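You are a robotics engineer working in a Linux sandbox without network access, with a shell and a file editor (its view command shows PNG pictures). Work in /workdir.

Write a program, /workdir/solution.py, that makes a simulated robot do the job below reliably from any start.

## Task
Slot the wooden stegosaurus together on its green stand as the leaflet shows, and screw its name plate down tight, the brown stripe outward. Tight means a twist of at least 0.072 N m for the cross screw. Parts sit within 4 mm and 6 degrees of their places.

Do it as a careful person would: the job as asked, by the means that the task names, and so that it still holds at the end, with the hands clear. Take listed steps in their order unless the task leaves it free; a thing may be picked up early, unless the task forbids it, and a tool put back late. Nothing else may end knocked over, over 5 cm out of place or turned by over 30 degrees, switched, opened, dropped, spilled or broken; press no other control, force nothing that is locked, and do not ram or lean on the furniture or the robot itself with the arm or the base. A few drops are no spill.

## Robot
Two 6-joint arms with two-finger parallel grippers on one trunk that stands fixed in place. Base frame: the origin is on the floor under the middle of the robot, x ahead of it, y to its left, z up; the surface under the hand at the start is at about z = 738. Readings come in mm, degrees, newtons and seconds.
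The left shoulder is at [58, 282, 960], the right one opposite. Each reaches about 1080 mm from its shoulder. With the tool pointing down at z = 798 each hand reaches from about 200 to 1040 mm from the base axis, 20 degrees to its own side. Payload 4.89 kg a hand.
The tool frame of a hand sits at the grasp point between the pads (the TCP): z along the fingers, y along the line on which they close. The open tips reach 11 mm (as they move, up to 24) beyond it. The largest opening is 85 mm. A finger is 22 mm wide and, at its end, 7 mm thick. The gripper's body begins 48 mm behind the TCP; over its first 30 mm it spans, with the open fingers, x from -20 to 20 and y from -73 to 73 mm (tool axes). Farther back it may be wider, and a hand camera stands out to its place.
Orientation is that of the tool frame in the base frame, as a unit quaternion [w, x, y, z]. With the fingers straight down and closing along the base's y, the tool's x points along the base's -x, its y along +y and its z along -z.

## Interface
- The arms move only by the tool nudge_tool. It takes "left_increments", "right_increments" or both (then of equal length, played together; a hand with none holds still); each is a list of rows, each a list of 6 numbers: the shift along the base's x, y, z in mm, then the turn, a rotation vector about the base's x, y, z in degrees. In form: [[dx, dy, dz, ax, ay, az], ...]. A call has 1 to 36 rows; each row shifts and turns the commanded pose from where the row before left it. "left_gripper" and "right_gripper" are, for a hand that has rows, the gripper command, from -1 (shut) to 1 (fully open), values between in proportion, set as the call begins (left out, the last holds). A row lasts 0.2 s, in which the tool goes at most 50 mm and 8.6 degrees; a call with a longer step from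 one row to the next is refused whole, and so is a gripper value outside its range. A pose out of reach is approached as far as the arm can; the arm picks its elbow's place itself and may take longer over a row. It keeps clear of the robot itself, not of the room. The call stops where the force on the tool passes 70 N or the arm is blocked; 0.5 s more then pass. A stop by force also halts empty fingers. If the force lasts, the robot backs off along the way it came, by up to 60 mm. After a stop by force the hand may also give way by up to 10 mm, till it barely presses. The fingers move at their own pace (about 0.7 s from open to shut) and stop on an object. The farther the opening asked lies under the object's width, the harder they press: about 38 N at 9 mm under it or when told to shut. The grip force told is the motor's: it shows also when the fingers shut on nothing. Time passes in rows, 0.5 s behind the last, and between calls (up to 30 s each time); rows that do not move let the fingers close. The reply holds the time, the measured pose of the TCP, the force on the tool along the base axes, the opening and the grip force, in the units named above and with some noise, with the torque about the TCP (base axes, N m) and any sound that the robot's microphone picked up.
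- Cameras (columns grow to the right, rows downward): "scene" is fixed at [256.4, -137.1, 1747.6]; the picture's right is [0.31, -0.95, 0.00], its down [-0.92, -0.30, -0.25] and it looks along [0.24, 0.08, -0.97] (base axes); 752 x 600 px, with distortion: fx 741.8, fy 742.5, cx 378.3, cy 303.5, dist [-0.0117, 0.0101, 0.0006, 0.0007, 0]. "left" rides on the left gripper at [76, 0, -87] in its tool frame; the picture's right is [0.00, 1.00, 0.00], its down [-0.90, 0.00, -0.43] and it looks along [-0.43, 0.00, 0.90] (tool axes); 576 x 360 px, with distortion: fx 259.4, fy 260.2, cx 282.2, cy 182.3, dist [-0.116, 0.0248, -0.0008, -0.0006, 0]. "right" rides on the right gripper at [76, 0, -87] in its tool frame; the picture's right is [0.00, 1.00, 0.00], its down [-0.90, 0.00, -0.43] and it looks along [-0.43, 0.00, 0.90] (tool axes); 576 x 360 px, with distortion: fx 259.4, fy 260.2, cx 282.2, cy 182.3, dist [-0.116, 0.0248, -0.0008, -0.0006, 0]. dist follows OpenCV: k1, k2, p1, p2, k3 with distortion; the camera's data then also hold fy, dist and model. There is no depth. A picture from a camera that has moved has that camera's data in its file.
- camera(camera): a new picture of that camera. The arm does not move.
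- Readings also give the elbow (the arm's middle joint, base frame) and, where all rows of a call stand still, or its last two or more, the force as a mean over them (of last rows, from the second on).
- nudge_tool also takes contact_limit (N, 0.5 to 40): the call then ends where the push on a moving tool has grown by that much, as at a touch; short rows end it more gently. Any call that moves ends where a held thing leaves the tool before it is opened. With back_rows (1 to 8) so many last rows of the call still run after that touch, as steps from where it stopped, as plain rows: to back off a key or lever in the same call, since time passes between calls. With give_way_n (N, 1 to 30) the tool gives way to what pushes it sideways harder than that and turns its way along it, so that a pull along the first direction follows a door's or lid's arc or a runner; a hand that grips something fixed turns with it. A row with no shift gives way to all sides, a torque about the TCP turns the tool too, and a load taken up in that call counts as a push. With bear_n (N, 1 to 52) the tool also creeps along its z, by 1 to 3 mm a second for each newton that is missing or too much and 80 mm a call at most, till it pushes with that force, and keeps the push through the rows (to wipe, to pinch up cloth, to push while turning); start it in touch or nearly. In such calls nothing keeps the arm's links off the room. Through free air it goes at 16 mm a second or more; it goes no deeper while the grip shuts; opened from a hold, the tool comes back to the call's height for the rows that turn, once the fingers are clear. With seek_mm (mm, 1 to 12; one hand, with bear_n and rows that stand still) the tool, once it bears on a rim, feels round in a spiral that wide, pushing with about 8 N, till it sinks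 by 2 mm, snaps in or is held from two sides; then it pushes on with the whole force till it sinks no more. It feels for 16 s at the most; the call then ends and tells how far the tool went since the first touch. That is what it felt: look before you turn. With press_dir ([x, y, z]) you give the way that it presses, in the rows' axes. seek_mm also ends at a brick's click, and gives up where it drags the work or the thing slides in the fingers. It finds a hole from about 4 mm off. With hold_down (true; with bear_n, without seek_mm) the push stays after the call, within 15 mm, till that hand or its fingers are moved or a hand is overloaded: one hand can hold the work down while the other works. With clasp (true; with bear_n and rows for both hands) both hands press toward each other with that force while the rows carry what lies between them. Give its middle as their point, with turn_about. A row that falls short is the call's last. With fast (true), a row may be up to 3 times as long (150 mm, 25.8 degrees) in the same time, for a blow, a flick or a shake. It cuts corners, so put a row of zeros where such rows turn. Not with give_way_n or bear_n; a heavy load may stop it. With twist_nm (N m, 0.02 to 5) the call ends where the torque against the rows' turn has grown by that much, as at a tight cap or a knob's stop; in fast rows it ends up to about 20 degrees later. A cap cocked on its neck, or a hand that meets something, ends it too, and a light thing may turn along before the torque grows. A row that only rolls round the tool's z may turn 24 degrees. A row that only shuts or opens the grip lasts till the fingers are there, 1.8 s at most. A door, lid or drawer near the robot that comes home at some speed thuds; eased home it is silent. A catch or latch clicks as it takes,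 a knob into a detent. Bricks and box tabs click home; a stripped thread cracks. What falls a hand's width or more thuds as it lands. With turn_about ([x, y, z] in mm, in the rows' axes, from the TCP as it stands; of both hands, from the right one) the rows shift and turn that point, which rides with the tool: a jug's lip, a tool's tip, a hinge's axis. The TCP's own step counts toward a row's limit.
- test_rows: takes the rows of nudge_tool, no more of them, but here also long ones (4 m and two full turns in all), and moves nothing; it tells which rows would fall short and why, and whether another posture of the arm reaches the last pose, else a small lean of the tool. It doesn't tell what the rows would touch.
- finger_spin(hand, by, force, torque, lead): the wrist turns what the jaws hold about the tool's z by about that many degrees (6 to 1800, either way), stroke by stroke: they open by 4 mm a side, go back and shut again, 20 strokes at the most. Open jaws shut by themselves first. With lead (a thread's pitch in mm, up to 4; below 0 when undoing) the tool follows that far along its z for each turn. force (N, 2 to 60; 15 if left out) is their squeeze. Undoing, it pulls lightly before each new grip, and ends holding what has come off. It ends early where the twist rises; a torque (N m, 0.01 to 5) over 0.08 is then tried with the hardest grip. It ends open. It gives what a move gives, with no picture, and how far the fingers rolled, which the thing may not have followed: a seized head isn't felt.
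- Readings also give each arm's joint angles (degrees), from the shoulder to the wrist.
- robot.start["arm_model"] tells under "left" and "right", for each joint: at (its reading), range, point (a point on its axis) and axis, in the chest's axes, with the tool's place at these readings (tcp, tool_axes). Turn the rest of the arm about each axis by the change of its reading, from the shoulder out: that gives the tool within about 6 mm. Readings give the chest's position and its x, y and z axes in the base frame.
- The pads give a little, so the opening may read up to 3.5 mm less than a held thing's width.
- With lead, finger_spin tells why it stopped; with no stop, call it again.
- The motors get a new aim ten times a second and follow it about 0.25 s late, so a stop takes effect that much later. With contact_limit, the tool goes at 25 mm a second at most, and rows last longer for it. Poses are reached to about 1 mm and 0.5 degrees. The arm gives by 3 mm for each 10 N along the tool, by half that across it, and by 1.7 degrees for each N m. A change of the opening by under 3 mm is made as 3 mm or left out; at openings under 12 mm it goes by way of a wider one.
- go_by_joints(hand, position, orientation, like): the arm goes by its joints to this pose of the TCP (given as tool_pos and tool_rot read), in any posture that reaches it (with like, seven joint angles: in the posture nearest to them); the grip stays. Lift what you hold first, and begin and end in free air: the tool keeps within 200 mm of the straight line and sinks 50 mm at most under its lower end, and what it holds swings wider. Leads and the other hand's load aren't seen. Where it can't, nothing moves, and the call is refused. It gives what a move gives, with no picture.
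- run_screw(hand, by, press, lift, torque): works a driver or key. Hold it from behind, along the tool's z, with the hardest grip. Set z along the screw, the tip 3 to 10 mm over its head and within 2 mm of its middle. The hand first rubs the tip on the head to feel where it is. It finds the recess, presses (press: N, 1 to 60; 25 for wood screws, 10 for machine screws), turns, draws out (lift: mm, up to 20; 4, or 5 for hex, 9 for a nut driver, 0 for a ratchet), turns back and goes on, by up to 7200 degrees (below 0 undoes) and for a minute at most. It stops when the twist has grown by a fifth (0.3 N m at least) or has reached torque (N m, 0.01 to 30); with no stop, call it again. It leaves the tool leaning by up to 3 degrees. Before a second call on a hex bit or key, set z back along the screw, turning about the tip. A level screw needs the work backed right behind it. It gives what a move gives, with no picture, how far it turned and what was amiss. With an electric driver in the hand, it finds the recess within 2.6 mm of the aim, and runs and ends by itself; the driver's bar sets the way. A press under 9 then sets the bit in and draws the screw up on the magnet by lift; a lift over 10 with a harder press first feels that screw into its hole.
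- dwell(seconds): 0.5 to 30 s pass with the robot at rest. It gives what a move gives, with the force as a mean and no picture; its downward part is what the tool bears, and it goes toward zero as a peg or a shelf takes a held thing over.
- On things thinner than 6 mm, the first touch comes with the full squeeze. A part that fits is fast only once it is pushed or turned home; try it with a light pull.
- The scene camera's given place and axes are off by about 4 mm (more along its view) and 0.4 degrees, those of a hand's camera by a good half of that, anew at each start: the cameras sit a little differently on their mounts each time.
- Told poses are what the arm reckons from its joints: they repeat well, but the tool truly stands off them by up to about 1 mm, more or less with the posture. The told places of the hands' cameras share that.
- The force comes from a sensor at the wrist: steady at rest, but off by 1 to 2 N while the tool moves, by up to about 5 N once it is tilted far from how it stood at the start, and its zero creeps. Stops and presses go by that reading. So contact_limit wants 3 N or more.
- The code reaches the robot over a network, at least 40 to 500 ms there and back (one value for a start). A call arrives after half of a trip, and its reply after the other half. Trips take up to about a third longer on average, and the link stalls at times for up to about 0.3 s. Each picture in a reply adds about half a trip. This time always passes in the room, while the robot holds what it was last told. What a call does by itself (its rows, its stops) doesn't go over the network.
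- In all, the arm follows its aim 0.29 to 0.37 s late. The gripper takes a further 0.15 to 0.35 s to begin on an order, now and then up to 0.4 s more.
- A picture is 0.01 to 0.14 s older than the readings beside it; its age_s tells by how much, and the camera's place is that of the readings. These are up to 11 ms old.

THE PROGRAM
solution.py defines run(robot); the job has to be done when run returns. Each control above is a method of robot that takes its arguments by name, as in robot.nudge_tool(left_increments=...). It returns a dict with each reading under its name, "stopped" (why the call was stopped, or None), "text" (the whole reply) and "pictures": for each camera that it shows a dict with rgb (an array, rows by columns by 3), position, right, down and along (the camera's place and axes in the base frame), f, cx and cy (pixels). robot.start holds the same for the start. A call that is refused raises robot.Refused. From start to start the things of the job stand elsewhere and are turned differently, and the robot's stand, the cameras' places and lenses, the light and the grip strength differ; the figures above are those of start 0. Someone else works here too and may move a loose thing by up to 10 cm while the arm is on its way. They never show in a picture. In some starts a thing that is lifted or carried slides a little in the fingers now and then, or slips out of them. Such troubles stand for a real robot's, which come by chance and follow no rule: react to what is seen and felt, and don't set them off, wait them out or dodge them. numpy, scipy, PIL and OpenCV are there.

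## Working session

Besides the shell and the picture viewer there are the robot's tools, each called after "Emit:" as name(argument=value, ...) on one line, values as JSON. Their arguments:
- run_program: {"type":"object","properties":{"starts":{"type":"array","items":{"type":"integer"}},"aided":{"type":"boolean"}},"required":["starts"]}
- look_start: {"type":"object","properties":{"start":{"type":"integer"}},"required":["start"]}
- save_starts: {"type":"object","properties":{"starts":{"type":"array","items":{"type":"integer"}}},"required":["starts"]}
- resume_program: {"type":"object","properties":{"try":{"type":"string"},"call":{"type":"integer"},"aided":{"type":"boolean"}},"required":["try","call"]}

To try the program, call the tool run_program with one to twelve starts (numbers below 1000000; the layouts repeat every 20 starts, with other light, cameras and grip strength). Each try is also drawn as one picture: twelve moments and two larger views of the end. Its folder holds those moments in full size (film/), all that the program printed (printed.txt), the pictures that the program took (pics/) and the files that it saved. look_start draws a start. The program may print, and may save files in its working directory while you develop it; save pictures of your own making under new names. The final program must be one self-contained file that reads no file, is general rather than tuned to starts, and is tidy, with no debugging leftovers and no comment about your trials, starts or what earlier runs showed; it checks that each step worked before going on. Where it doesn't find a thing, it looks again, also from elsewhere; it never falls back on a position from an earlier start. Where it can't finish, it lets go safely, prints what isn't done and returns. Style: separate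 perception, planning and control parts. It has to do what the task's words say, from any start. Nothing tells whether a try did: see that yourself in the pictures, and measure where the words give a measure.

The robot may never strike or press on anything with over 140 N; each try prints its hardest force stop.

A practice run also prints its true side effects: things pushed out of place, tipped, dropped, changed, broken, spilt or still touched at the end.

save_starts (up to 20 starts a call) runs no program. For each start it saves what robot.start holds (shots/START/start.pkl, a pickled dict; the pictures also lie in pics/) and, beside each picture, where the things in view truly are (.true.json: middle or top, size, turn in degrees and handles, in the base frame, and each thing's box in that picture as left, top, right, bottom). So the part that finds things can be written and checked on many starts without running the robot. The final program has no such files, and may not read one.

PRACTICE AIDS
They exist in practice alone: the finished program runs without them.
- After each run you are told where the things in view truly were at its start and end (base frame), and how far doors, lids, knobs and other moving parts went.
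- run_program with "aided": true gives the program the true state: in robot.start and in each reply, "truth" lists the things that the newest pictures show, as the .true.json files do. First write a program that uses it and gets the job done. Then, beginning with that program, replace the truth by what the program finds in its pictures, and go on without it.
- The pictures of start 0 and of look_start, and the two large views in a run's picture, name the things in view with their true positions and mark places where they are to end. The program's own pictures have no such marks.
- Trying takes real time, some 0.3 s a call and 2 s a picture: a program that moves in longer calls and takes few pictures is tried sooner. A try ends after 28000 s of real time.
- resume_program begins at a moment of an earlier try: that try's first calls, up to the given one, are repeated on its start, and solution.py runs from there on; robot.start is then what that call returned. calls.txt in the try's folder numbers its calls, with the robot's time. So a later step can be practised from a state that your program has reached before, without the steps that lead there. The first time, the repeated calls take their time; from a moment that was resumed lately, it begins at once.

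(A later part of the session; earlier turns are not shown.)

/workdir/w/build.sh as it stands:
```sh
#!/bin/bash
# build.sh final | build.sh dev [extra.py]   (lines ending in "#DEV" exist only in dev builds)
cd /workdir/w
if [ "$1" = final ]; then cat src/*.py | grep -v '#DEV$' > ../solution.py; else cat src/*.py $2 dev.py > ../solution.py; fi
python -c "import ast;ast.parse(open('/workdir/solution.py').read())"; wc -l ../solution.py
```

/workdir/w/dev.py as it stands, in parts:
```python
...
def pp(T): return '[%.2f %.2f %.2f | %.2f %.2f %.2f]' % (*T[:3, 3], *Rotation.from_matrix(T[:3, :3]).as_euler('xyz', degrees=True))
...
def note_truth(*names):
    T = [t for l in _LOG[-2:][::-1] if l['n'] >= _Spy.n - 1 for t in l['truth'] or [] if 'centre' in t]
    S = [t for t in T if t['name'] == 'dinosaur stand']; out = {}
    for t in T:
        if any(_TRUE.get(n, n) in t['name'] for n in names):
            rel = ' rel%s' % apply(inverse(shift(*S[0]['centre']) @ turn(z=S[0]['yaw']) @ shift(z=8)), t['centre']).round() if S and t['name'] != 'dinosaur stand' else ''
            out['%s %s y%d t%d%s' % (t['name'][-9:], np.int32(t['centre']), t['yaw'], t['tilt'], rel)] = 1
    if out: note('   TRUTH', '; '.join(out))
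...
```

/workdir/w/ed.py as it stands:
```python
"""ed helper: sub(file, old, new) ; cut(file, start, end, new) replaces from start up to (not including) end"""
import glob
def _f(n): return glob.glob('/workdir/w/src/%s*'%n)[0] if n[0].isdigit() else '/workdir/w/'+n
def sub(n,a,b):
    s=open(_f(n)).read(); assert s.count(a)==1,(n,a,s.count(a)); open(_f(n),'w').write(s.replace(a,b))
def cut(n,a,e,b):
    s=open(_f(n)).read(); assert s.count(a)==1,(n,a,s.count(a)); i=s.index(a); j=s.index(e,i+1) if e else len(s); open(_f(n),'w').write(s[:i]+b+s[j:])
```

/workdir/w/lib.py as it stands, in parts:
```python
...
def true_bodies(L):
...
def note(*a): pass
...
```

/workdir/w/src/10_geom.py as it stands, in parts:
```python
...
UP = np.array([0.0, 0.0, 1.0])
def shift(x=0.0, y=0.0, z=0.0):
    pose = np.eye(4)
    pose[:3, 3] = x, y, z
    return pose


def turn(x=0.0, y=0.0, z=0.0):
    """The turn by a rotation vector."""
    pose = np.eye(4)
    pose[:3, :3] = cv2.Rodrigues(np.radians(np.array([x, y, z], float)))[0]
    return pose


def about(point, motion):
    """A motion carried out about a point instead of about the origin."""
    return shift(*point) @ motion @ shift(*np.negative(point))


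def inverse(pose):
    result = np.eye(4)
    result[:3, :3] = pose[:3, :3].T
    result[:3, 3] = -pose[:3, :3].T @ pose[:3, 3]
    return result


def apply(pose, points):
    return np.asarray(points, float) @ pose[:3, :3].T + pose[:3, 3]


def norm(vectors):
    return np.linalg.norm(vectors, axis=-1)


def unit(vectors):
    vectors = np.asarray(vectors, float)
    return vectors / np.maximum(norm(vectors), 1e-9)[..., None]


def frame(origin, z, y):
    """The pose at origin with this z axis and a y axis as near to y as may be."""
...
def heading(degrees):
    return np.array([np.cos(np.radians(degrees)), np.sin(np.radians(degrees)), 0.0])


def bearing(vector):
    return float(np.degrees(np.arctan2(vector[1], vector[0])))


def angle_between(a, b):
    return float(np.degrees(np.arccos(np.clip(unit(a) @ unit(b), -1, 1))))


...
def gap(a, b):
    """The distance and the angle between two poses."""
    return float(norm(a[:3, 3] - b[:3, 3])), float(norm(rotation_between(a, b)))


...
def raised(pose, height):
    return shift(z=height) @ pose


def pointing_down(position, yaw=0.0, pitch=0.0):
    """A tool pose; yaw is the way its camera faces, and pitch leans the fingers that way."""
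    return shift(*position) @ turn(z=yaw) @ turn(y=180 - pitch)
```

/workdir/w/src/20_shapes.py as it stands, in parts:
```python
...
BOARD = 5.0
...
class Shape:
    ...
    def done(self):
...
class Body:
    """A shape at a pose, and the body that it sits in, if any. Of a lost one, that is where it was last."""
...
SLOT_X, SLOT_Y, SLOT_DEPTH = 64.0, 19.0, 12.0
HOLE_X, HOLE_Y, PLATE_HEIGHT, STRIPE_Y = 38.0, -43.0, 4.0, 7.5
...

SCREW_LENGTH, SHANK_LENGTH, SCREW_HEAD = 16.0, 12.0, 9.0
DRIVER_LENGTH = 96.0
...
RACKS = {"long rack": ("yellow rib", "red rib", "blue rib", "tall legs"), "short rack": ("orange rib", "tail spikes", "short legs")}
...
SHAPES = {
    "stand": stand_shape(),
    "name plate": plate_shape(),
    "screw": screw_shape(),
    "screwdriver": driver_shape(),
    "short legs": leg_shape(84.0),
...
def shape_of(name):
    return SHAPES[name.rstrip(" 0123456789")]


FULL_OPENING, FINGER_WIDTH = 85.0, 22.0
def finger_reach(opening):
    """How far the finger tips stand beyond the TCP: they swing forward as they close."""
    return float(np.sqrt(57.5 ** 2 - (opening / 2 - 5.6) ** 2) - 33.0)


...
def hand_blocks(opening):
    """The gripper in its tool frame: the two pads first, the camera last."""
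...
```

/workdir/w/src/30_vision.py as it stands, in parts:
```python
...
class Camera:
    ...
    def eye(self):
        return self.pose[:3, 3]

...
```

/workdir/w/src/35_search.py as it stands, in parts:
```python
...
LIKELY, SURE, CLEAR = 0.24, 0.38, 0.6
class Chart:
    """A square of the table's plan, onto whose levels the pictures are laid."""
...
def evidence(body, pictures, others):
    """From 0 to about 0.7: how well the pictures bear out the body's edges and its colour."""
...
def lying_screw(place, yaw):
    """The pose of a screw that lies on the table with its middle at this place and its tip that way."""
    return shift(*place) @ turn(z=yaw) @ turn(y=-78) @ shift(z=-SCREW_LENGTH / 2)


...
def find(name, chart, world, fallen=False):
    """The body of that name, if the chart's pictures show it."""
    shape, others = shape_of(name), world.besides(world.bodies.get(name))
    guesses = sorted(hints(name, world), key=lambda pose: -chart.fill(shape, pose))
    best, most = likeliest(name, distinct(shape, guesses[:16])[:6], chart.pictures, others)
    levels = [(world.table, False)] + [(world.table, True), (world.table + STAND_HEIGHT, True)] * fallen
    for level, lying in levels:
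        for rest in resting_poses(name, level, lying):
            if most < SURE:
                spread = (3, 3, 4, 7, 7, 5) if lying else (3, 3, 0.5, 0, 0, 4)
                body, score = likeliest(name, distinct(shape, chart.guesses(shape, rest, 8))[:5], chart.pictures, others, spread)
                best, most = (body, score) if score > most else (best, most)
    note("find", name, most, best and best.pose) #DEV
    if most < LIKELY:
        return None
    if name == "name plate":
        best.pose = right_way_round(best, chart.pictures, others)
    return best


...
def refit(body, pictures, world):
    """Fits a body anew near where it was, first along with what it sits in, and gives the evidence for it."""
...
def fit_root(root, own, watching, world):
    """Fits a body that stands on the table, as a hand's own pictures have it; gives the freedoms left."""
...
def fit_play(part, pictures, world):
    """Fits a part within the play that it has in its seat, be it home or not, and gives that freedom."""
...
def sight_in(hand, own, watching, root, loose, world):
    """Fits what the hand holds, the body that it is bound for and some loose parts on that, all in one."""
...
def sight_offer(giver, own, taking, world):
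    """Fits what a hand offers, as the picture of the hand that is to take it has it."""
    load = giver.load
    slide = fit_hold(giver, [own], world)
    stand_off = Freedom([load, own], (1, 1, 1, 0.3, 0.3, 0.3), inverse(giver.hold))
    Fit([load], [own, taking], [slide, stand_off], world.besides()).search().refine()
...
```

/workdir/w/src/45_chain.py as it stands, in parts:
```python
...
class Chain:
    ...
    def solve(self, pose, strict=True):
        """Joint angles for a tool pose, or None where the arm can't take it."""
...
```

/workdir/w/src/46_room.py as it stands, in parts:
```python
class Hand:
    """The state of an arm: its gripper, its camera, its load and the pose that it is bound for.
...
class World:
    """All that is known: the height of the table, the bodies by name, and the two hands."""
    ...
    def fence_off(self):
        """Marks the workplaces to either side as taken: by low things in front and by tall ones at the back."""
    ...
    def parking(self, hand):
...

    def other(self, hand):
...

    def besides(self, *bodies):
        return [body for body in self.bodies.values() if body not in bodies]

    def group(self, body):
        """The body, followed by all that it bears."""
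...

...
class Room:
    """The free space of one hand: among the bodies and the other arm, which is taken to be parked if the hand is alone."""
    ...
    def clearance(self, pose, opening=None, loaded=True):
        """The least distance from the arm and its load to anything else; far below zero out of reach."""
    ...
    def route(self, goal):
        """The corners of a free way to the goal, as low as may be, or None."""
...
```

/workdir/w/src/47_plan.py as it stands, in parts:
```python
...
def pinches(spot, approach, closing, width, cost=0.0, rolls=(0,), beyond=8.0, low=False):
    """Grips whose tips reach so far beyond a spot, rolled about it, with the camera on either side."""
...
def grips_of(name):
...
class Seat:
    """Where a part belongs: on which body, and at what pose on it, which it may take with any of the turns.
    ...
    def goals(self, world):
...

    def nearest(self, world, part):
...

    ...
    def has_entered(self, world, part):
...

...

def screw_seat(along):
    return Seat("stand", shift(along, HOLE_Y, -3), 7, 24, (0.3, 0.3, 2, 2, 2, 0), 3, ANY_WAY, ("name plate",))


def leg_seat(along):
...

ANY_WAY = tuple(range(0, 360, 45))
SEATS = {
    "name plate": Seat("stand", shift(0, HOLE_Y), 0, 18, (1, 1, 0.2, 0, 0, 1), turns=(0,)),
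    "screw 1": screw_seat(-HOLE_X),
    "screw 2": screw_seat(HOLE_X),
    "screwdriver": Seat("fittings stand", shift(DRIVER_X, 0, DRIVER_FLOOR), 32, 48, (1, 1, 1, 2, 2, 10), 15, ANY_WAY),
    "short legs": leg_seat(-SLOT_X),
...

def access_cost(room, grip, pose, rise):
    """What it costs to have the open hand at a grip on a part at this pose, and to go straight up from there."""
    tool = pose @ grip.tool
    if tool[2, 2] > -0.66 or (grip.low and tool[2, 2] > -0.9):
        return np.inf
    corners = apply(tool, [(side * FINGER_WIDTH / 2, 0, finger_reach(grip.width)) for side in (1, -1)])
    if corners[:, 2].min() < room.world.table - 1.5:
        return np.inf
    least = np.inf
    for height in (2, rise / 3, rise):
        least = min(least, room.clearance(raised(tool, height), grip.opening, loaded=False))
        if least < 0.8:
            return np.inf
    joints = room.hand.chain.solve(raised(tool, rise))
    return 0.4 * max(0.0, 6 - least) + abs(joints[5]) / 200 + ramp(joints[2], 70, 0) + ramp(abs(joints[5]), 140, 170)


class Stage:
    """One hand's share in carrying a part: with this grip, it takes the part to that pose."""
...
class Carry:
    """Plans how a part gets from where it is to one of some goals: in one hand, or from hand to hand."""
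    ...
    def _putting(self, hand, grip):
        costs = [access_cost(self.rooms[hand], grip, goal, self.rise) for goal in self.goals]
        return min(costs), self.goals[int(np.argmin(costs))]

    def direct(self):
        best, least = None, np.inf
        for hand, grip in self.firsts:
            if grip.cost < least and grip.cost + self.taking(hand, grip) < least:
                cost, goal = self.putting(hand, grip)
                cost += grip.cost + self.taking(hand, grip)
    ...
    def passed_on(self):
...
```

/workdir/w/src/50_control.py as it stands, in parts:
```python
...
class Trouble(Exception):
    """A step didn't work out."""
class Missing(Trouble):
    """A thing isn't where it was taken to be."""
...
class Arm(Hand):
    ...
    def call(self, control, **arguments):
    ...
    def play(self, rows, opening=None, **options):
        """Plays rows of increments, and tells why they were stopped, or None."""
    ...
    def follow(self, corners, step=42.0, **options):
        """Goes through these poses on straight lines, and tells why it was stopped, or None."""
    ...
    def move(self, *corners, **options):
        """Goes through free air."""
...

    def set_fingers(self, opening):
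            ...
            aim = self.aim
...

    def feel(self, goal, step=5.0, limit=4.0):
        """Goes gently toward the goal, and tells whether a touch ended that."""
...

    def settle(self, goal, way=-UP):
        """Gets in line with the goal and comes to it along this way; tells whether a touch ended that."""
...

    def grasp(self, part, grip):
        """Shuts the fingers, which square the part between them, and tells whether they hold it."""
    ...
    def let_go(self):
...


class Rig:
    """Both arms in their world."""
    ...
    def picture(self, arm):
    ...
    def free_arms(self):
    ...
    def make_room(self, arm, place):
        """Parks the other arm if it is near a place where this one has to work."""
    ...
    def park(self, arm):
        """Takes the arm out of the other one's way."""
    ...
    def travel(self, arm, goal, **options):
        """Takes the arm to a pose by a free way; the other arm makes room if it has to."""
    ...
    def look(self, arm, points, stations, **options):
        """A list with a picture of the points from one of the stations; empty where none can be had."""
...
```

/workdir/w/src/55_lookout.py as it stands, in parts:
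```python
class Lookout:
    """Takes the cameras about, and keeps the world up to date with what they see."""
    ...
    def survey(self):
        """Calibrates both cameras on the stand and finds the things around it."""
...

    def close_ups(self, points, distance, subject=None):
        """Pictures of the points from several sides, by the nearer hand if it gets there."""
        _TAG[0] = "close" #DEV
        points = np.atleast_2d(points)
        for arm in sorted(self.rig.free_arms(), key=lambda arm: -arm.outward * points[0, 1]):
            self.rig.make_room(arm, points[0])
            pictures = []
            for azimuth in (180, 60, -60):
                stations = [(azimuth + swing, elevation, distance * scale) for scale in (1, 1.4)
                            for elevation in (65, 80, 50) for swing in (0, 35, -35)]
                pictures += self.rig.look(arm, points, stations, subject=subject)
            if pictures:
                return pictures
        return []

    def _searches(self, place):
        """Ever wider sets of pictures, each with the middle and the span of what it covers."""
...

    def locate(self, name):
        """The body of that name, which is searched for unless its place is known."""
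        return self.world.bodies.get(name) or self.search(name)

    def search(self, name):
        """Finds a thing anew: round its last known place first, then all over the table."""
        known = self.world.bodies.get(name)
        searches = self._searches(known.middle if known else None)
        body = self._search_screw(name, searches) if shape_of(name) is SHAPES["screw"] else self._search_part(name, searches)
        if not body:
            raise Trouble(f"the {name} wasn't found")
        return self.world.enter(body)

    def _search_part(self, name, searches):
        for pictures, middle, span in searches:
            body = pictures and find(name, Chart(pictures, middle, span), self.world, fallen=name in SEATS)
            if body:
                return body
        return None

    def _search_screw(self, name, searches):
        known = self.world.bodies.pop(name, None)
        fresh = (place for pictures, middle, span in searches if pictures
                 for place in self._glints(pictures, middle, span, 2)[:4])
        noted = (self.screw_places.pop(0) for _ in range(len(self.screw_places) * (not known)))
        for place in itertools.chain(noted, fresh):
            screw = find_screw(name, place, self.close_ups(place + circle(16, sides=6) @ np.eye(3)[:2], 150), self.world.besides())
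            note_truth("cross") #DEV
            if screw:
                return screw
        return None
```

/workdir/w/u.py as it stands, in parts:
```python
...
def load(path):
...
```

```bash
cd /workdir/w && python - <<'E'
from ed import *
sub('47','''        costs = [access_cost(self.rooms[hand], grip, goal, self.rise) for goal in self.goals]
        return min(costs), self.goals[int(np.argmin(costs))]
''','''        costs = [access_cost(self.rooms[hand], grip, goal, self.rise) for goal in self.goals]
        goal = self.goals[int(np.argmin(costs))]
        crosses = hand.outward * (goal[1, 3] - self.world.bodies["stand"].pose[1, 3]) < 0
        return min(costs) + 4 * (crosses and self.part.name in COUNTERWEIGHTS), goal

    def plan(self):
        return self.direct() or self.passed_on()
''')
sub('47','''

def access_cost(''','''
# A push on these parts levers the backbone off the legs, unless one of those ribs is held down.
COUNTERWEIGHTS = {"blue rib": ("red rib",), "tail spikes": ("orange rib", "red rib"), "head": ("yellow rib", "orange rib")}


def access_cost(''')
open('src/47_plan.py','a').write('''

def free_spots(world, part, room_needed):
    """Places on the table, amid the things that are known on it, with that much room round them; the handiest first."""
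    others = [body for body in world.besides(part) if body.name != "leaflet"]
    hull = cv2.convexHull(np.float32(np.vstack([body.cloud for body in others])[:, :2]))
    clouds = np.vstack([body.cloud for body in world.besides(part)])
    spots = apply(world.bench, [(x, y, 0) for x in range(-300, 301, 20) for y in range(-400, 401, 20)])
    spots = spots[[cv2.pointPolygonTest(hull, (float(x), float(y)), True) > 10 for x, y, _ in spots]]
    room = cdist(spots[:, :2], clouds[:, :2]).min(1)
    costs = norm(spots[:, :2] - (520, 0)) - 3 * np.minimum(room, room_needed + 40)
    chosen = []
    for i in np.argsort(costs):
        if room[i] > room_needed and all(norm(spots[i] - other) > 60 for other in chosen):
            chosen.append(spots[i])
    return chosen


def stopover(world, part, goals, rise):
    """The stage that sets a part down, as it lies but for its yaw, where it can be taken on from; or None."""
    lying = shift(*-part.middle[:2], -part.cloud[:, 2].min()) @ part.pose
    for spot in free_spots(world, part, part.shape.radius + 15)[:8]:
        for yaw in (0, 90, -90, 180):
            ghost = Body(part.name, part.shape, shift(*spot) @ turn(z=yaw) @ lying)
            first = Carry(world, part, [ghost.pose], Carry.LIFT).direct()
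            if first and Carry(world, ghost, goals, rise).plan():
                return first[0]
    return None


def towing(world, holder):
    """The stage that draws the backbone's rest a little nearer by one of its posts, or None."""
    x = np.eye(3)[0]
    grips = [grip for along, height in ((SLOT_X, 56), (-SLOT_X, 39)) for across in (9, -9)
             for grip in pinches((along, across, height), -UP, x, 12, rolls=(30, 46), beyond=3)]
    best, least = None, np.inf
    for hand in world.hands:
        room = Room(world, hand, without=[holder], alone=True)
        goal = shift(*TOW * unit((hand.chain.points[0] - holder.middle) * (1, 1, 0))) @ holder.pose
        for grip in grips:
            cost = grip.cost + access_cost(room, grip, holder.pose, 10) + access_cost(room, grip, goal, 10)
            best, least = (Stage(hand, grip, goal), cost) if cost < least else (best, least)
    return best


def pressing_pose(room, part):
    """A free pose of the shut hand, a little over what is topmost on the part's upright axis; or None."""
    cloud = apply(inverse(part.pose), np.vstack([body.cloud for body in room.world.group(part.root)]))
    spot = apply(part.pose, UP * (cloud[norm(cloud[:, :2]) < 8, 2].max() + 14))
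    away = bearing(spot - room.world.other(room.hand).pose[:3, 3])
    for lean, swing in ((0, 0), (12, 0), (24, 0), (24, 50), (24, -50)):
        tilt = turn(*lean * heading(away + swing + 90))
        poses = [shift(*spot) @ tilt @ pointing_down([0, 0, 0], yaw) @ shift(z=-finger_reach(0)) for yaw in range(0, 360, 30)]
        for pose in sorted(poses, key=lambda pose: gap(pose, room.hand.pose)[1]):
            if room.clearance(pose) > 6 and room.clearance(raised(pose, 25)) > Room.MARGIN + 4 and room.route(pose):
                return pose
    return None
''')
sub('47','ANY_WAY = tuple(range(0, 360, 45))','ANY_WAY, TOW = tuple(range(0, 360, 45)), 40.0')
sub('47','''def screw_seat(along):
    return Seat("stand", shift(along, HOLE_Y, -3), 7, 24, (0.3, 0.3, 2, 2, 2, 0), 3, ANY_WAY, ("name plate",))
''','''def screw_seat(along):
    pose = shift(along, HOLE_Y, PLATE_HEIGHT - SHANK_LENGTH)
    return Seat("stand", pose, SHANK_LENGTH, SHANK_LENGTH + 16, (0.4, 0.4, 1, 2, 2, 0), 5, ANY_WAY, ("name plate",))
''')
sub('47','"name plate": Seat("stand", shift(0, HOLE_Y), 0, 18,','"name plate": Seat("stand", shift(0, HOLE_Y), 0, 20,')
sub('47','''15, ANY_WAY),''','''15, ANY_WAY),''')
sub('20','SCREW_LENGTH, SHANK_LENGTH, SCREW_HEAD = 16.0, 12.0, 9.0','SCREW_LENGTH, SHANK_LENGTH, SCREW_HEAD, THREAD_DEPTH, THREAD_PITCH = 16.0, 12.0, 9.0, 5.0, 0.8')

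cut('55','    def locate(self, name):','    def _search_screw','''    def locate(self, name):
        """The body of that name, which is searched for unless its place is known."""
        known = self.world.bodies.get(name)
        if known and not known.lost:
            return known
        searches = self._searches(known.middle if known else None)
        body = self._search_screw(name, searches) if shape_of(name) is SHAPES["screw"] else self._search_part(name, searches)
        if not body:
            raise Trouble(f"the {name} wasn't found")
        return self.world.enter(body)

    def _find_again(self, name, chart):
        """Finds a thing, and takes one that is alike at both ends not to have been turned round."""
        body, known = find(name, chart, self.world, fallen=name in SEATS), self.world.bodies.get(name)
        if body and known and name in ("stand", *RACKS) and gap(body.pose, known.pose)[1] > 90:
            body.pose = body.pose @ turn(z=180)
        return body

    def _search_part(self, name, searches):
        known = self.world.bodies.get(name)
        for pictures, middle, span in searches:
            if pictures:
                chart = Chart(pictures, middle, span)
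                root = known and known.base and self._find_again(known.root.name, chart)
                if root:
                    self.world.enter(root)
                body = self._find_again(name, chart)
                note_truth(name) #DEV
                if body:
                    return body
        return None

''')
sub('35','shape, others = shape_of(name), world.besides(world.bodies.get(name))','shape, others = shape_of(name), world.besides(*world.group(world.bodies[name]) if name in world.bodies else ())')
sub('46','return [body for body in self.bodies.values() if body not in bodies]','return [body for body in self.bodies.values() if body not in bodies]')
E
cat > src/60_job.py <<'E'


# ======================================================================================
# Control: handling the parts
# ======================================================================================

class Handler:
    """Takes things, passes them from hand to hand and sets them down."""

    def __init__(self, rig):
        self.rig, self.world = rig, rig.world
        self.towed = set()

    def fetch(self, part, goals, rise):
        """Gets the part into a hand that can take it to one of the goals, and gives that last stage."""
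        plan = Carry(self.world, part, goals, rise).plan()
        if not plan:
            self.bring_nearer(part, goals, rise)
            plan = Carry(self.world, part, goals, rise).plan()
        if not plan:
            raise Trouble(f"no hand can take the {part.name} there")
        note("plan", part.name, *[x for s in plan for x in (s.hand.side, s.grip.tool, s.grip.cost)]) #DEV
        self.take(plan[0].hand, part, plan[0].grip)
        if len(plan) > 1:
            self.hand_over(*plan)
        return plan[-1]

    def bring_nearer(self, part, goals, rise):
        if any(arm.load is part for arm in self.rig.arms):
            self.unload()
            raise Missing(part)
        stage = stopover(self.world, part, goals, rise)
        if stage:
            note("stopover", stage.hand.side, stage.grip.tool, stage.pose) #DEV
            self.take(stage.hand, part, stage.grip)
            self.set_down(stage.hand, stage.pose)
        elif part.root.name == "backbone rest" and part.root not in self.towed:
            self.tow(part.root)

    def tow(self, holder):
        stage = towing(self.world, holder)
        if stage:
            self.seize(stage.hand, holder, stage.grip, 10)
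            self.towed.add(holder)
            stage.hand.load = None
            start = stage.hand.pose
            stage.hand.feel(shift(*stage.pose[:3, 3] - holder.pose[:3, 3]) @ start, 3.0, 8.0)
            self.world.move(holder, stage.hand.pose @ inverse(start) @ holder.pose)
            stage.hand.let_go()
            stage.hand.move(raised(stage.hand.pose @ shift(z=-15), 15))

    def seize(self, arm, part, grip, hover=Carry.LIFT):
        _TAG[0] = "take " + part.name #DEV
        self.rig.make_room(arm, part.middle)
        arm.set_fingers(grip.opening)
        self.rig.travel(arm, raised(part.pose @ grip.tool, hover))
        before = part.pose #DEV
        score = refit(part, [self.rig.picture(arm)], self.world)
        note("hover", part.name, score, part.pose, inverse(before) @ part.pose); note_truth(part.name) #DEV
        if score < LIKELY:
            raise Missing(part)
        tool = part.pose @ grip.tool
        if grip.low:
            advance = finger_reach(grip.width) - finger_reach(grip.opening)
            early = arm.settle(raised(tool, 3))
            arm.feel(raised(tool, -advance - 4), 1.0, 3.0)
            note("low", early, arm.pose[2, 3] - tool[2, 3], advance) #DEV
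            arm.follow([raised(arm.pose, advance + 0.9)])
        else:
            early = arm.settle(tool)
        if early or not arm.grasp(part, grip):
            raise Missing(part)

    def take(self, arm, part, grip):
        if arm.load is not part:
            self.seize(arm, part, grip)
            arm.move(raised(arm.pose, 16), step=4.0)
            arm.move(raised(arm.pose, Carry.LIFT - 16), step=10.0)

    def hand_over(self, first, second):
        giver, taker, part = first.hand, second.hand, first.hand.load
        _TAG[0] = "pass " + part.name #DEV
        self.rig.travel(giver, first.pose @ inverse(giver.hold))
        taker.set_fingers(second.grip.opening)
        self.rig.travel(taker, part.pose @ second.grip.tool @ shift(z=-Carry.STAND_OFF))
        sight_offer(giver, self.rig.picture(giver), self.rig.picture(taker), self.world)
        tool = part.pose @ second.grip.tool
        if taker.settle(tool, tool[:3, 2]) or not taker.grasp(part, second.grip):
            taker.set_fingers(second.grip.opening)
            taker.move(taker.pose @ shift(z=-Carry.STAND_OFF), step=10.0)
            raise Trouble(f"the {part.name} didn't pass to the {taker.side} hand")
        giver.let_go()
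        giver.move(giver.pose @ shift(z=-Carry.STAND_OFF), step=10.0)
        self.rig.park(giver)

    def set_down(self, arm, pose):
        """Lowers the load till it touches the table at about this pose."""
        tool = pose @ inverse(arm.hold)
        self.rig.travel(arm, raised(tool, Carry.LIFT))
        if not arm.feel(raised(tool, 4)):
            arm.feel(raised(tool, -15), 1.0, 3.0)
        arm.let_go()
        arm.move(raised(arm.pose, Carry.LIFT), step=10.0)

    def unload(self):
        """Lays what the hands hold on the bare table."""
        for arm in self.rig.arms:
            for spot in free_spots(self.world, arm.load, 25) if arm.load else ():
                part, room = arm.load, Room(self.world, arm, alone=True)
                poses = [pointing_down(spot, yaw) @ arm.hold for yaw in range(-150, 151, 30)]
                poses = [raised(pose, spot[2] - apply(pose, part.shape.cloud)[:, 2].min()) for pose in poses]
                free = [pose for pose in poses if room.clearance(raised(pose, 10) @ inverse(arm.hold)) > 7]
                if free:
                    self.set_down(arm, free[0])
                    part.lost = True
                    break

    def press_home(self, part):
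        """Pushes on a part that stands too high in its seat."""
        _TAG[0] = "press " + part.name #DEV
        for arm in sorted(self.rig.free_arms(), key=lambda arm: -arm.outward * part.pose[1, 3]):
            self.rig.make_room(arm, part.middle)
            if self.rig.bear_on(arm, part, 7.0 if part.name in COUNTERWEIGHTS else 16.0):
                arm.move(raised(arm.pose, Carry.LIFT), step=10.0)
                return
E
cat >> src/50_control.py <<'E'

    def bear_on(self, arm, part, force):
        """Sets the shut fingers on top of a part, where they go on pushing; tells whether they got there."""
        arm.set_fingers(0)
        pose = pressing_pose(Room(self.world, arm), part)
        if pose is None:
            return False
        self.travel(arm, pose)
        if arm.feel(raised(pose, -32), 1.2, 4.0):
            arm.play([np.zeros(6)] * 6, bear_n=force, press_dir=[0, 0, -1], hold_down=True)
        note("bear", part.name, arm.side, pose, arm.pose[:3, 3] - pose[:3, 3], arm.force) #DEV
        return True
E
cat > src/65_fitting.py <<'E'


class Fitting:
    """Brings what an arm holds to one of its seat's goals, while the other hand's camera looks on from the side."""

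    TAPS = [0.8 * np.sqrt(i) * heading(137.5 * i) for i in range(9)]
    TAP_FORCE = 5.0

    def __init__(self, rig, arm, seat, goal):
        self.rig, self.world, self.arm, self.seat, self.part = rig, rig.world, arm, seat, arm.load
        self.base, self.helper = self.world.bodies[seat.base], self.world.other(arm)
        self.place = inverse(self.base.pose) @ goal
        self.mates = [self.world.bodies[name] for name in seat.mates]
        self.watched = self.held_down = False

    def goal(self, height=0.0):
        return self.base.pose @ self.place @ shift(z=height)

    def tool(self, height, offset=np.eye(4)):
        return self.goal(height) @ offset @ inverse(self.arm.hold)

    def miss(self, point=(0, 0, 0)):
        """How far a point of the part is from where it belongs, in the part's axes."""
        return apply(inverse(self.goal()) @ self.part.pose, point) - point

    def allowed(self, force):
        """As much of a push as the work bears."""
        return min(force, 5.0) if self.part.name in COUNTERWEIGHTS and not self.held_down else force

    def state(self, what): note("  ", what, inverse(self.goal()) @ self.part.pose, self.arm.force) #DEV
    def do(self):
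        self.approach()
        for _ in range(3):
            self.arm.feel(self.tool(self.seat.depth + 6), 2.0)
            self.sight()
            self.hold_down()
            if self.enter() and self.press():
                self.release()
                return
            self.arm.move(raised(self.arm.pose, max(0.0, self.seat.depth + 4 - self.miss()[2])), step=2.0)
        raise Trouble(f"the {self.part.name} didn't go in")

    def approach(self):
        _TAG[0] = "put " + self.part.name #DEV
        self.rig.travel(self.arm, self.tool(self.seat.rise))
        self.arm.bound = self.tool(0)
        cloud = self.part.shape.cloud
        joint = cloud[np.abs(cloud[:, 2] - self.seat.joint) < 14]
        points = apply(self.goal(self.seat.depth + 6), np.vstack([p[::max(1, len(p) // 25)] for p in (cloud, joint)]))
        closing, distance = bearing(self.arm.pose[:3, 1]), max(160.0, 0.85 * norm(np.ptp(points, axis=0)))
        stations = [(closing + side + swing, elevation, distance * scale)
                    for swings, scale in (((0, 20, -20), 1), ((0, 20, -20), 1.35), ((40, -40, 60, -60), 1.2))
                    for elevation in (28, 42) for swing in swings for side in (0, 180)]
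        self.helper.set_fingers(FULL_OPENING)
        watching = self.rig.look(self.helper, points, stations, subject=self.part)
        self.watched = bool(watching)
        self.sight(watching)

    def pictures(self, watching=None):
        return [self.rig.picture(self.arm)], watching or ([self.rig.picture(self.helper)] if self.watched else [])

    def sight(self, watching=None):
        own, watching = self.pictures(watching)
        sight_in(self.arm, own, watching, self.base.root, self.mates, self.world)
        if evidence(self.base.root, own + watching, self.world.besides()) < LIKELY:
            raise Missing(self.base.root)

    def hold_down(self):
        for name in COUNTERWEIGHTS.get(self.part.name, ()):
            if not self.held_down and self.rig.bear_on(self.helper, self.world.bodies[name], 9.0):
                self.held_down, self.watched = True, False

    def enter(self):
        """Taps on the seat, at the aim and then round it, and tells whether the part has sunk in."""
        enough, stops = self.seat.depth - 5.0, []
        for aside in self.TAPS:
            stops.append(self.tap(aside, enough, self.TAP_FORCE))
            if stops[-1] < enough or stops[-1] < max(stops) - 2:
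                break
        return stops[-1] < enough or self.tap(self.TAPS[int(np.argmin(stops))], enough, 2 * self.TAP_FORCE) < enough

    def tap(self, aside, enough, force):
        self.arm.feel(self.tool(min(self.miss()[2] + 1.2, self.seat.depth + 3), shift(*aside)), 2.0)
        self.arm.feel(self.tool(enough - 1 - 0.3 * self.allowed(force), shift(*aside)), 0.6, self.allowed(force))
        self.state("tap") #DEV
        return self.miss()[2]

    def press(self):
        """Pushes the part home, rocking it if it binds, and tells whether it went."""
        for rock, force in ((0, 12.0), (1.2, 15.0), (-1.2, 18.0)):
            pose, force = self.part.pose @ about((0, 0, self.seat.joint), turn(rock, rock)), self.allowed(force)
            self.arm.feel(raised(pose, -self.miss()[2] - 2 - 0.3 * force) @ inverse(self.arm.hold), 0.8, force)
            self.state("pressed") #DEV
            if self.miss()[2] < 2:
                break
        return self.miss()[2] < self.seat.depth - 4

    def release(self):
        self.arm.let_go()
        self.part.base = self.base
        for arm in (self.arm, self.helper)[:1 + self.held_down]:
            arm.move(raised(arm.pose, Carry.LIFT), step=10.0)
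        self.check()

    def check(self):
        own, watching = self.pictures()
        fit_root(self.base.root, own, watching, self.world)
        for part in self.mates + [self.part]:
            fit_play(part, own + watching, self.world)
        note("seated", *[x for b in [self.part] + self.mates for x in (b.name, evidence(b, own + watching, self.world.besides()), inverse(SEATS[b.name].nearest(self.world, b)) @ b.pose)]); note_truth(self.part.name, *[b.name for b in self.mates]) #DEV
        if evidence(self.part, own + watching, self.world.besides()) < LIKELY:
            raise Missing(self.part)


class RibFitting(Fitting):
    """The hand's own camera is surest along the backbone, so most taps go across it."""

    TAPS = [(0, 0), (0, 1.6), (0, -1.6), (0, 3.2), (0, -3.2), (1.5, 0), (-1.5, 0)]
    TAP_FORCE = 9.0


class LegFitting(Fitting):
    """The feet have no lead-in: leaning, they find the slot with one edge, which is then pushed to its wall and righted."""

    TAPS = [0.42 * np.sqrt(i) * heading(137.5 * i) for i in range(12)]

    def leaning(self, side, angle, across=0.0, along=0.0, height=0.0):
        lean = about((side * BOARD / 2, 0, 0), turn(y=side * angle))
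        return self.tool(self.seat.depth + height, shift(side * across, along) @ lean)

    def choose_lean(self):
        for angle, alone in itertools.product((25, 18, 12), (False, True)):
            room = Room(self.world, self.arm, alone=alone)
            for side in (1, -1):
                if all(room.clearance(self.leaning(side, angle, height=z), loaded=False) > Room.MARGIN for z in (-3, 8)):
                    if alone:
                        self.rig.park(self.helper)
                        self.watched = False
                    return side, angle
        return None

    def enter(self):
        choice = self.choose_lean()
        if not choice:
            return super().enter()
        side, angle = choice
        self.arm.move(self.leaning(side, angle, -1.7, 0, 7))
        for along in (0, 0.7, -0.7, 0, 1.4, -1.4):
            self.arm.feel(self.leaning(side, angle, -1.7, along, 2), 2.0)
            self.arm.feel(self.leaning(side, angle, -1.7, along, -4), 0.6, 3.0)
            _, along, height = self.miss((side * BOARD / 2, 0, 0)) - self.seat.depth * UP
            note("   tap", angle, along, height) #DEV
            if height < -0.036 * angle:
                break
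        way = [(1, -0.7), (1, 0.3)] + [(1 - share, 1.3 + 1.2 * share) for share in np.linspace(0, 1, 11)]
        self.arm.follow([self.leaning(side, share * angle, across, along, height - 0.3) for share, across in way])
        self.arm.feel(raised(self.arm.aim, -7), 0.8, 9.0)
        self.state("rolled") #DEV
        return self.miss()[2] < self.seat.depth - 3


class BackboneFitting(Fitting):
    """The legs rock in their slots: the first notch takes its legs along till the second one is over the others."""

    def enter(self):
        notches = [inverse(self.goal()) @ legs.pose @ shift(z=legs.shape.box.high[2] - 8) for legs in self.mates]
        (front_x, front_y), (rear_x, rear_y) = (pose[:2, 3] for pose in notches)
        in_line = shift(y=(front_y + rear_y) / 2) @ turn(z=np.degrees((rear_y - front_y) / (2 * SLOT_X)))

        def tool(height, along, drop):
            pitch = about((0, 0, self.seat.joint), turn(y=-np.degrees(drop / SLOT_X)))
            return self.tool(self.seat.depth + height, in_line @ shift(along) @ pitch)

        self.arm.feel(tool(5, front_x + SLOT_X, 2.2), 2.0)
        way = [tool(-1, front_x + SLOT_X, 2.2), tool(-1, rear_x - SLOT_X, 2.2), tool(-4, rear_x - SLOT_X, 0), tool(-9, 0, 0)]
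        self.arm.follow(way, 0.7, contact_limit=11.0)
        self.state("bridge") #DEV
        return self.miss((SLOT_X, 0, self.seat.joint))[2] < self.seat.depth - 4


class PlateFitting(Fitting):
    """The plate is only laid down."""

    def enter(self):
        self.arm.feel(self.tool(2), 2.0)
        self.arm.feel(self.tool(-3), 0.6, 3.0)
        self.state("laid") #DEV
        return self.miss()[2] < 3

    def press(self):
        return True


class ScrewFitting(Fitting):
    """The screw drops as far as its thread, which the fingers then start."""

    TAP_FORCE = 3.5

    def press(self):
        self.arm.feel(raised(self.arm.aim, -5), 0.6, 3.0)
        self.state("dropped") #DEV
        head = apply(self.part.pose, (SCREW_LENGTH - 3.5) * UP)
        upright = frame(head + finger_reach(SCREW_HEAD) * UP, -UP, self.arm.pose[:3, 1])
        self.arm.let_go()
        if self.arm.chain.solve(upright) is not None and not self.arm.feel(upright, 2.0):
            self.arm.call("finger_spin", hand=self.arm.side, by=900, force=15, lead=THREAD_PITCH, torque=0.03)
        return True


class Tightening(Fitting):
    """Works the screwdriver that an arm holds till a screw is tight."""

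    TORQUE, RECESS_DEPTH = 0.13, 4.0

    @staticmethod
    def seat_on(screw):
        return Seat("stand", raised(SEATS[screw.name].pose, SCREW_LENGTH), 0, 25, (), turns=ANY_WAY)

    def do(self):
        self.approach()
        self.arm.feel(self.tool(THREAD_DEPTH + 3), 2.0)
        self.sight()
        self.rig.park(self.helper)
        self.watched = False
        for _ in range(8):
            self.arm.feel(self.tool(THREAD_DEPTH + 3), 2.0)
            reply = self.arm.call("run_screw", hand=self.arm.side, by=2400, press=10, lift=4, torque=self.TORQUE)
            self.state("driven") #DEV
            tight = "twist" in (reply["stopped"] or "") and self.miss()[2] < 2 - self.RECESS_DEPTH
            self.arm.move(raised(self.arm.pose, THREAD_DEPTH + 8 - self.miss()[2]), step=4.0)
            self.sight()
            note_truth("cross", "plate") #DEV
            if tight:
                self.arm.bound = None
                return
        raise Trouble("a screw didn't get tight")


FITTINGS = {"name plate": PlateFitting, "screw 1": ScrewFitting, "screw 2": ScrewFitting, "screwdriver": Fitting,
            "short legs": LegFitting, "tall legs": LegFitting, "backbone": BackboneFitting, "head": Fitting}
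E
cat > src/70_run.py <<'E'


# ======================================================================================
# The job
# ======================================================================================

class Job:
    """Works through the leaflet's steps, and through each one again until it has worked."""

    SCREWS = ("screw 1", "screw 2")
    WOODWORK = ("short legs", "tall legs", "backbone", "red rib", "orange rib", "yellow rib", "blue rib", "tail spikes", "head")
    ATTEMPTS = 7

    def __init__(self, robot):
        self.rig = Rig(robot)
        self.world, self.lookout, self.handler = self.rig.world, Lookout(self.rig), Handler(self.rig)
        self.steps = [("find", "kit"), ("fit", "name plate"), *itertools.product(("fit", "tighten"), self.SCREWS),
                      ("put back", "screwdriver"), *itertools.product(("fit", "check"), self.WOODWORK)]
        self.actions = {"find": lambda _: self.lookout.survey(), "fit": self.fit, "put back": self.fit,
                        "tighten": self.tighten, "check": self.check}
        self.inspected = False

    def do(self):
        while self.steps and self.persist(*self.steps[0]):
            self.steps.pop(0)
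        for action in (self.handler.unload, *[functools.partial(self.rig.park, arm) for arm in self.rig.arms * 2]):
            with contextlib.suppress(Trouble):
                action()
        print("Not done: " + ", ".join(map(" ".join, self.steps)) if self.steps else "All done.")

    def persist(self, verb, name):
        for _ in range(self.ATTEMPTS):
            try:
                note("STEP", verb, name) #DEV
                self.actions[verb](name)
                return True
            except Trouble as trouble:
                note("TROUBLE", trouble) #DEV
                reason = trouble
                self.rig.back_off()
        print(f"Couldn't {verb} the {name}: {reason}.")
        return False

    def fit(self, name):
        seat = SEATS[name]
        self.lookout.locate(self.lookout.locate(seat.base).root.name)
        for mate in seat.mates:
            self.fit(mate)
        part = self.lookout.locate(name)
        if part.base is not self.world.bodies[seat.base] or not self.is_in_line(part):
            self.inspected = False
            if any(arm.load not in (None, part) for arm in self.rig.arms):
                self.handler.unload()
            stage = self.handler.fetch(part, seat.goals(self.world), seat.rise)
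            FITTINGS.get(name, RibFitting)(self.rig, stage.hand, seat, stage.pose).do()
        if name in self.WOODWORK and seat.height(self.world, part) > 2:
            self.handler.press_home(part)
            self.lookout.inspect([*map(self.world.bodies.get, seat.mates), part])
        if not self.is_in_line(part) or (name in self.WOODWORK and seat.height(self.world, part) > 3):
            raise Trouble(f"the {name} doesn't sit right")

    def is_in_line(self, part):
        seat = SEATS[part.name]
        if part.name != "name plate" or any(body.name in self.SCREWS for body in self.world.group(part.root)):
            return seat.has_entered(self.world, part)
        holes = np.array([(-HOLE_X, 0, 0), (HOLE_X, 0, 0)])
        return norm(apply(part.pose, holes) - apply(seat.nearest(self.world, part), holes)).max() < 1.2

    def tighten(self, name):
        self.lookout.locate("stand")
        seat = Tightening.seat_on(self.world.bodies[name])
        stage = self.handler.fetch(self.lookout.locate("screwdriver"), seat.goals(self.world), seat.rise)
        Tightening(self.rig, stage.hand, seat, stage.pose).do()

    def check(self, name):
        if not self.inspected:
            self.lookout.inspect([self.world.bodies[part] for part in self.WOODWORK if self.world.bodies[part].root.name == "stand"])
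            self.inspected = True
        self.fit(name)


def run(robot):
    Job(robot).do()
E
cat >> src/50_control.py <<'E'

    def back_off(self):
        """After a mishap, takes the hands up from what they are at."""
        for arm in self.arms:
            arm.bound = None
            with contextlib.suppress(Trouble):
                if not arm.load and 1.5 < arm.width < FULL_OPENING - 13:
                    arm.let_go()
                room = Room(self.world, arm)
                if room.clearance(arm.pose) < Room.MARGIN:
                    ways = [raised(arm.pose, 30), arm.pose @ shift(z=-30), raised(arm.pose, 15)]
                    arm.feel(next((pose for pose in ways if room.clearance(pose) > -3), ways[0]), 4.0, 15.0)
E
cat >> src/55_lookout.py <<'E'

    def inspect(self, parts):
        """Fits parts that sit on the stand anew, from several sides; those that aren't there count as lost."""
        stand = self.locate("stand")
        points = np.vstack([part.cloud[::10] for part in parts])
        pictures = self.close_ups(points, max(200.0, 0.75 * norm(np.ptp(points, axis=0))), share=0.25)
        if not pictures:
            return
        fit_root(stand, pictures, [], self.world)
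        if evidence(stand, pictures, self.world.besides()) < LIKELY:
            raise Missing(stand)
        for part in parts:
            fit_play(part, pictures, self.world)
            part.lost = evidence(part, pictures, self.world.besides()) < LIKELY
            note("inspected", part.name, evidence(part, pictures, self.world.besides()), inverse(SEATS[part.name].nearest(self.world, part)) @ part.pose) #DEV
E
python - <<'E'
from ed import *
sub('55','def close_ups(self, points, distance, subject=None):','def close_ups(self, points, distance, share=0.7):')
sub('55','self.rig.look(arm, points, stations, subject=subject)','self.rig.look(arm, points, stations, share=share)')
E
cat > t19.py <<'E'
from lib import *
import sys,time
def world_of(s):
    st=pickle.load(open('../shots/%d/start.pkl'%s,'rb'));T=[]
    for f in glob.glob('../shots/%d/pics/*.true.json'%s):
        j=json.load(open(f));T+=[t for t in (j if isinstance(j,list) else j['things']) if 'centre' in t]
    B=true_bodies([dict(truth=T)]);w=World([Hand(h,st) for h in('left','right')])
    if 'stand' not in B: return None,T
    w.table=B['stand'].pose[2,3]-16
    for n,b in B.items():
        if n.startswith('screw '): b.pose=lying_screw([*b.pose[:2,3],w.table+3.3],bearing(b.pose[:3,0]))
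        w.bodies[n]=b
    for b in w.besides(): w.enter(b)
    w.fence_off();return w,T
if __name__=='__main__':
  for s in eval(sys.argv[1]):
    w,T=world_of(s);t=time.time()
    if not w: print(s,'no stand');continue
    o='%d stand %s'%(s,np.int32(w.bodies['stand'].middle[:2]))
    for n in ['name plate','screw 1','screw 2','t1','t2',*Job.WOODWORK]:
        seat=SEATS.get(n) or Tightening.seat_on(Body('screw '+n[1],None,None));p=w.bodies.get(n if n in SEATS else 'screwdriver')
        if not p: o+=' ?'+n[:2]+n[-1]
        else:
            pl=Carry(w,p,seat.goals(w),seat.rise).plan()
            if pl: o+=' '+''.join(x.hand.side[0] for x in pl)+('%d'%round(pl[-1].grip.cost) if pl[-1].grip.cost>1.5 else '')
            else: o+=' [%s %s %s]'%(n,np.int32(p.middle[:2]),'stop' if stopover(w,p,seat.goals(w),seat.rise) else 'tow' if n=='backbone' and towing(w,p.root) else 'NO')
        if n in SEATS:
            p=w.bodies.setdefault(n,Body(n,shape_of(n),None));p.pose=seat.goals(w)[0];p.base=w.bodies[seat.base]
            if n in COUNTERWEIGHTS and p and pl:
                a=pl[-1].hand;b=w.other(a);a.pose=pl[-1].pose@pl[-1].grip.tool;a.bound=raised(a.pose,18);a.opening=5.;b.opening=0.;b.pose=w.parking(b)
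                o+='+' if any(pressing_pose(Room(w,b),w.bodies[k]) is not None for k in COUNTERWEIGHTS[n]) else '-';a.bound=None
    print(o,'%.0fs'%(time.time()-t),flush=True)
E
./build.sh dev; export OMP_NUM_THREADS=1 OPENBLAS_NUM_THREADS=1; (python t19.py "range(40,50)" > a.txt 2>&1 &  python t19.py "range(50,60)" > b.txt 2>&1; wait); cat a.txt b.txt
```

```text
2553 ../solution.py
Still running in the background as job /tmp/bash_jobs.1000/2fd1c4d1d1b6 (pid 13651).
```

```bash
cd /workdir/w && cat a.txt b.txt
```

```text
40 stand [ 522 -134] l [screw 1 [321 -94] NO] [screw 2 [325  -3] NO] l l r l l l r l r+ r+ l+ 69s
41 stand [545  64] l [screw 1 [631  89] NO] [screw 2 [750  35] NO] r r l l l l l l r+ r+ l+ 64s
42 stand [ 469 -174] l [screw 1 [592 -36] NO] [screw 2 [439 -40] NO] ?t11 ?t22 r r r r r r r+ r+ l+ 37s
43 stand [773 -33] r [screw 1 [ 680 -112] NO] [screw 2 [ 849 -272] NO] r r r l l2 l r l r2+ r+ l3+ 42s
44 stand [611 -16] r [screw 1 [617 303] NO] [screw 2 [ 687 -309] NO] r r l r r r l r r+ r+ l+ 85s
45 stand [ 733 -125] l [screw 1 [732  35] NO] [screw 2 [552  10] NO] r r r l r r r r r+ r+ l+ 79s
46 stand [439 -73] l [screw 1 [ 467 -234] NO] [screw 2 [ 536 -257] NO] ?t11 ?t22 r r l r r r r+ r+ l+ 72s
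47 stand [ 525 -180] r [screw 1 [ 375 -464] NO] [screw 2 [349 -42] NO] ?t11 ?t22 r r r r r r r+ r+ l+ 26s
48 stand [693 -98] r [screw 1 [ 639 -232] NO] [screw 2 [636 115] NO] r r r l r l r l l+ l+ r+ 93s
50 stand [696 -62] r [screw 1 [595  88] NO] [screw 2 [ 771 -280] NO] ?t11 ?t22 r l r r r l l+ l+ r+ 57s
51 stand [545  57] l [screw 1 [693 151] NO] [screw 2 [356   1] NO] ?t11 ?t22 r l r l r l r+ r+ l+ 81s
52 stand [720  34] r [screw 1 [ 700 -109] NO] [screw 2 [ 602 -278] NO] r r r l r l r l l- r+ l+ 101s
53 stand [ 490 -222] r [screw 1 [499  81] NO] [screw 2 [ 698 -269] NO] ?t11 ?t22 r r r r r r r+ r+ l+ 77s
54 stand [663  -3] l [screw 1 [ 703 -371] NO] [screw 2 [ 825 -199] NO] r r r r l r r r r+ r+ l+ 42s
55 stand [737 -29] l [screw 1 [ 743 -260] NO] [screw 2 [ 646 -297] NO] r r r l r l r l r+ r+ l+ 58s
56 stand [730  23] l [screw 1 [578 141] NO] [screw 2 [ 636 -276] NO] r r r l l l r l r+ r+ l+ 98s
```

```bash
cd /workdir/w && kill -- -$(cat /tmp/bash_jobs.1000/2fd1c4d1d1b6/pid); cat > t20.py <<'E'
from t19 import *
w,T=world_of(46)
p=w.bodies['name plate'];p.pose=SEATS['name plate'].goals(w)[0]
p=w.bodies['screw 1'];seat=SEATS['screw 1'];c=Carry(w,p,seat.goals(w),seat.rise)
for h,g in c.options: print(h.side,pp(g.tool),'%.1f %.1f'%(c.taking(h,g),c.putting(h,g)[0]))
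G=grips_of('screw 1')
for a in G[:2]:
    for b in G[2:]:
        skin = np.vstack([block.skin(5) for block in hand_blocks(a.opening)]);points = apply(inverse(b.tool) @ a.tool, skin)
        print('%.0f'%angle_between(a.tool[:3,2],b.tool[:3,2]),np.array([block.distance(points).min() for block in hand_blocks(b.opening)]).round(1))
E
python t20.py
```

```text
left [23.59 0.00 2.28 | 180.00 -78.00 180.00] 0.4 inf
right [23.59 0.00 2.28 | 180.00 -78.00 180.00] 0.1 inf
left [23.59 0.00 2.28 | 180.00 78.00 0.00] 0.5 inf
right [23.59 0.00 2.28 | 180.00 78.00 0.00] 1.6 inf
left [0.00 0.00 35.99 | 180.00 0.00 90.00] inf 1.7
right [0.00 0.00 35.99 | 180.00 0.00 90.00] inf 1.8
left [0.00 0.00 35.99 | 180.00 0.00 -90.00] inf 1.7
right [0.00 0.00 35.99 | 180.00 0.00 -90.00] inf 1.8
left [0.00 3.06 35.78 | 180.00 8.00 90.00] inf 1.9
right [0.00 3.06 35.78 | 180.00 8.00 90.00] inf 2.3
left [0.00 3.06 35.78 | 180.00 -8.00 -90.00] inf 2.4
right [0.00 3.06 35.78 | 180.00 -8.00 -90.00] inf 2.0
left [0.00 -3.06 35.78 | 180.00 -8.00 90.00] inf 2.4
right [0.00 -3.06 35.78 | 180.00 -8.00 90.00] inf 2.0
left [0.00 -3.06 35.78 | 180.00 8.00 -90.00] inf 1.9
right [0.00 -3.06 35.78 | 180.00 8.00 -90.00] inf 2.3
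left [0.00 6.06 35.14 | 180.00 16.00 90.00] inf inf
right [0.00 6.06 35.14 | 180.00 16.00 90.00] inf inf
left [0.00 6.06 35.14 | 180.00 -16.00 -90.00] inf inf
right [0.00 6.06 35.14 | 180.00 -16.00 -90.00] inf inf
left [0.00 -6.06 35.14 | 180.00 -16.00 90.00] inf inf
right [0.00 -6.06 35.14 | 180.00 -16.00 90.00] inf inf
left [0.00 -6.06 35.14 | 180.00 16.00 -90.00] inf inf
right [0.00 -6.06 35.14 | 180.00 16.00 -90.00] inf inf
78 [-0.1  9.2  4.1 18.3 28.4 41.8 27.1 42.4 15.3 57.4 45.2 23.2 48.5 64.  72.3]
78 [ 9.2 -0.1 18.3  4.1 41.8 28.4 42.4 27.1 57.4 15.3 45.2 23.2 48.5 64.  72.3]
78 [-1.3  8.8  2.9 17.7 26.3 39.7 24.3 40.3 15.1 55.5 45.2 23.2 48.  63.2 78.3]
78 [ 8.8 -1.3 17.7  2.9 39.7 26.3 40.3 24.3 55.5 15.1 45.2 23.2 48.  67.7 69.1]
78 [-1.3  8.8  2.9 17.7 26.3 39.7 24.3 40.3 15.1 55.5 45.2 23.2 48.  67.7 69.1]
78 [ 8.8 -1.3 17.7  2.9 39.7 26.3 40.3 24.3 55.5 15.1 45.2 23.2 48.  63.2 78.3]
78 [-2.2  8.5  1.8 17.1 23.6 37.6 21.5 38.1 15.4 53.5 45.2 23.5 48.4 63.2 86.2]
78 [ 8.5 -2.2 17.1  1.8 37.6 23.6 38.1 21.5 53.5 15.4 45.2 23.5 48.4 74.1 68.8]
78 [-2.2  8.5  1.8 17.1 23.5 37.5 21.6 38.1 15.4 53.5 45.2 23.5 48.4 74.1 68.8]
78 [ 8.5 -2.2 17.1  1.8 37.5 23.5 38.1 21.6 53.5 15.4 45.2 23.5 48.4 63.2 86.2]
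78 [-0.1  9.2  4.1 18.3 28.4 41.8 27.1 42.4 27.1 57.4 50.2 39.5 77.1 77.6 85.9]
78 [ 9.2 -0.1 18.3  4.1 41.8 28.4 42.4 27.1 57.4 27.1 50.2 39.5 77.1 77.6 85.9]
78 [-1.3  8.8  2.9 17.7 26.3 39.7 24.3 40.3 24.9 55.5 49.9 38.  75.4 78.7 87.3]
78 [ 8.8 -1.3 17.7  2.9 39.7 26.3 40.3 24.3 55.5 24.9 49.9 38.  75.4 77.7 86.2]
78 [-1.3  8.8  2.9 17.7 26.3 39.7 24.3 40.3 24.9 55.5 49.9 38.  75.4 77.7 86.2]
78 [ 8.8 -1.3 17.7  2.9 39.7 26.3 40.3 24.3 55.5 24.9 49.9 38.  75.4 78.7 87.3]
78 [-2.2  8.5  1.8 17.1 23.6 37.6 21.5 38.1 21.9 53.5 49.8 37.4 74.7 79.  90.2]
78 [ 8.5 -2.2 17.1  1.8 37.6 23.6 38.1 21.5 53.5 21.9 49.8 37.4 74.7 79.4 87.3]
78 [-2.2  8.5  1.8 17.1 23.5 37.5 21.6 38.1 21.9 53.5 49.8 37.4 74.7 79.4 87.3]
78 [ 8.5 -2.2 17.1  1.8 37.5 23.5 38.1 21.6 53.5 21.9 49.8 37.4 74.7 79.  90.2]
```

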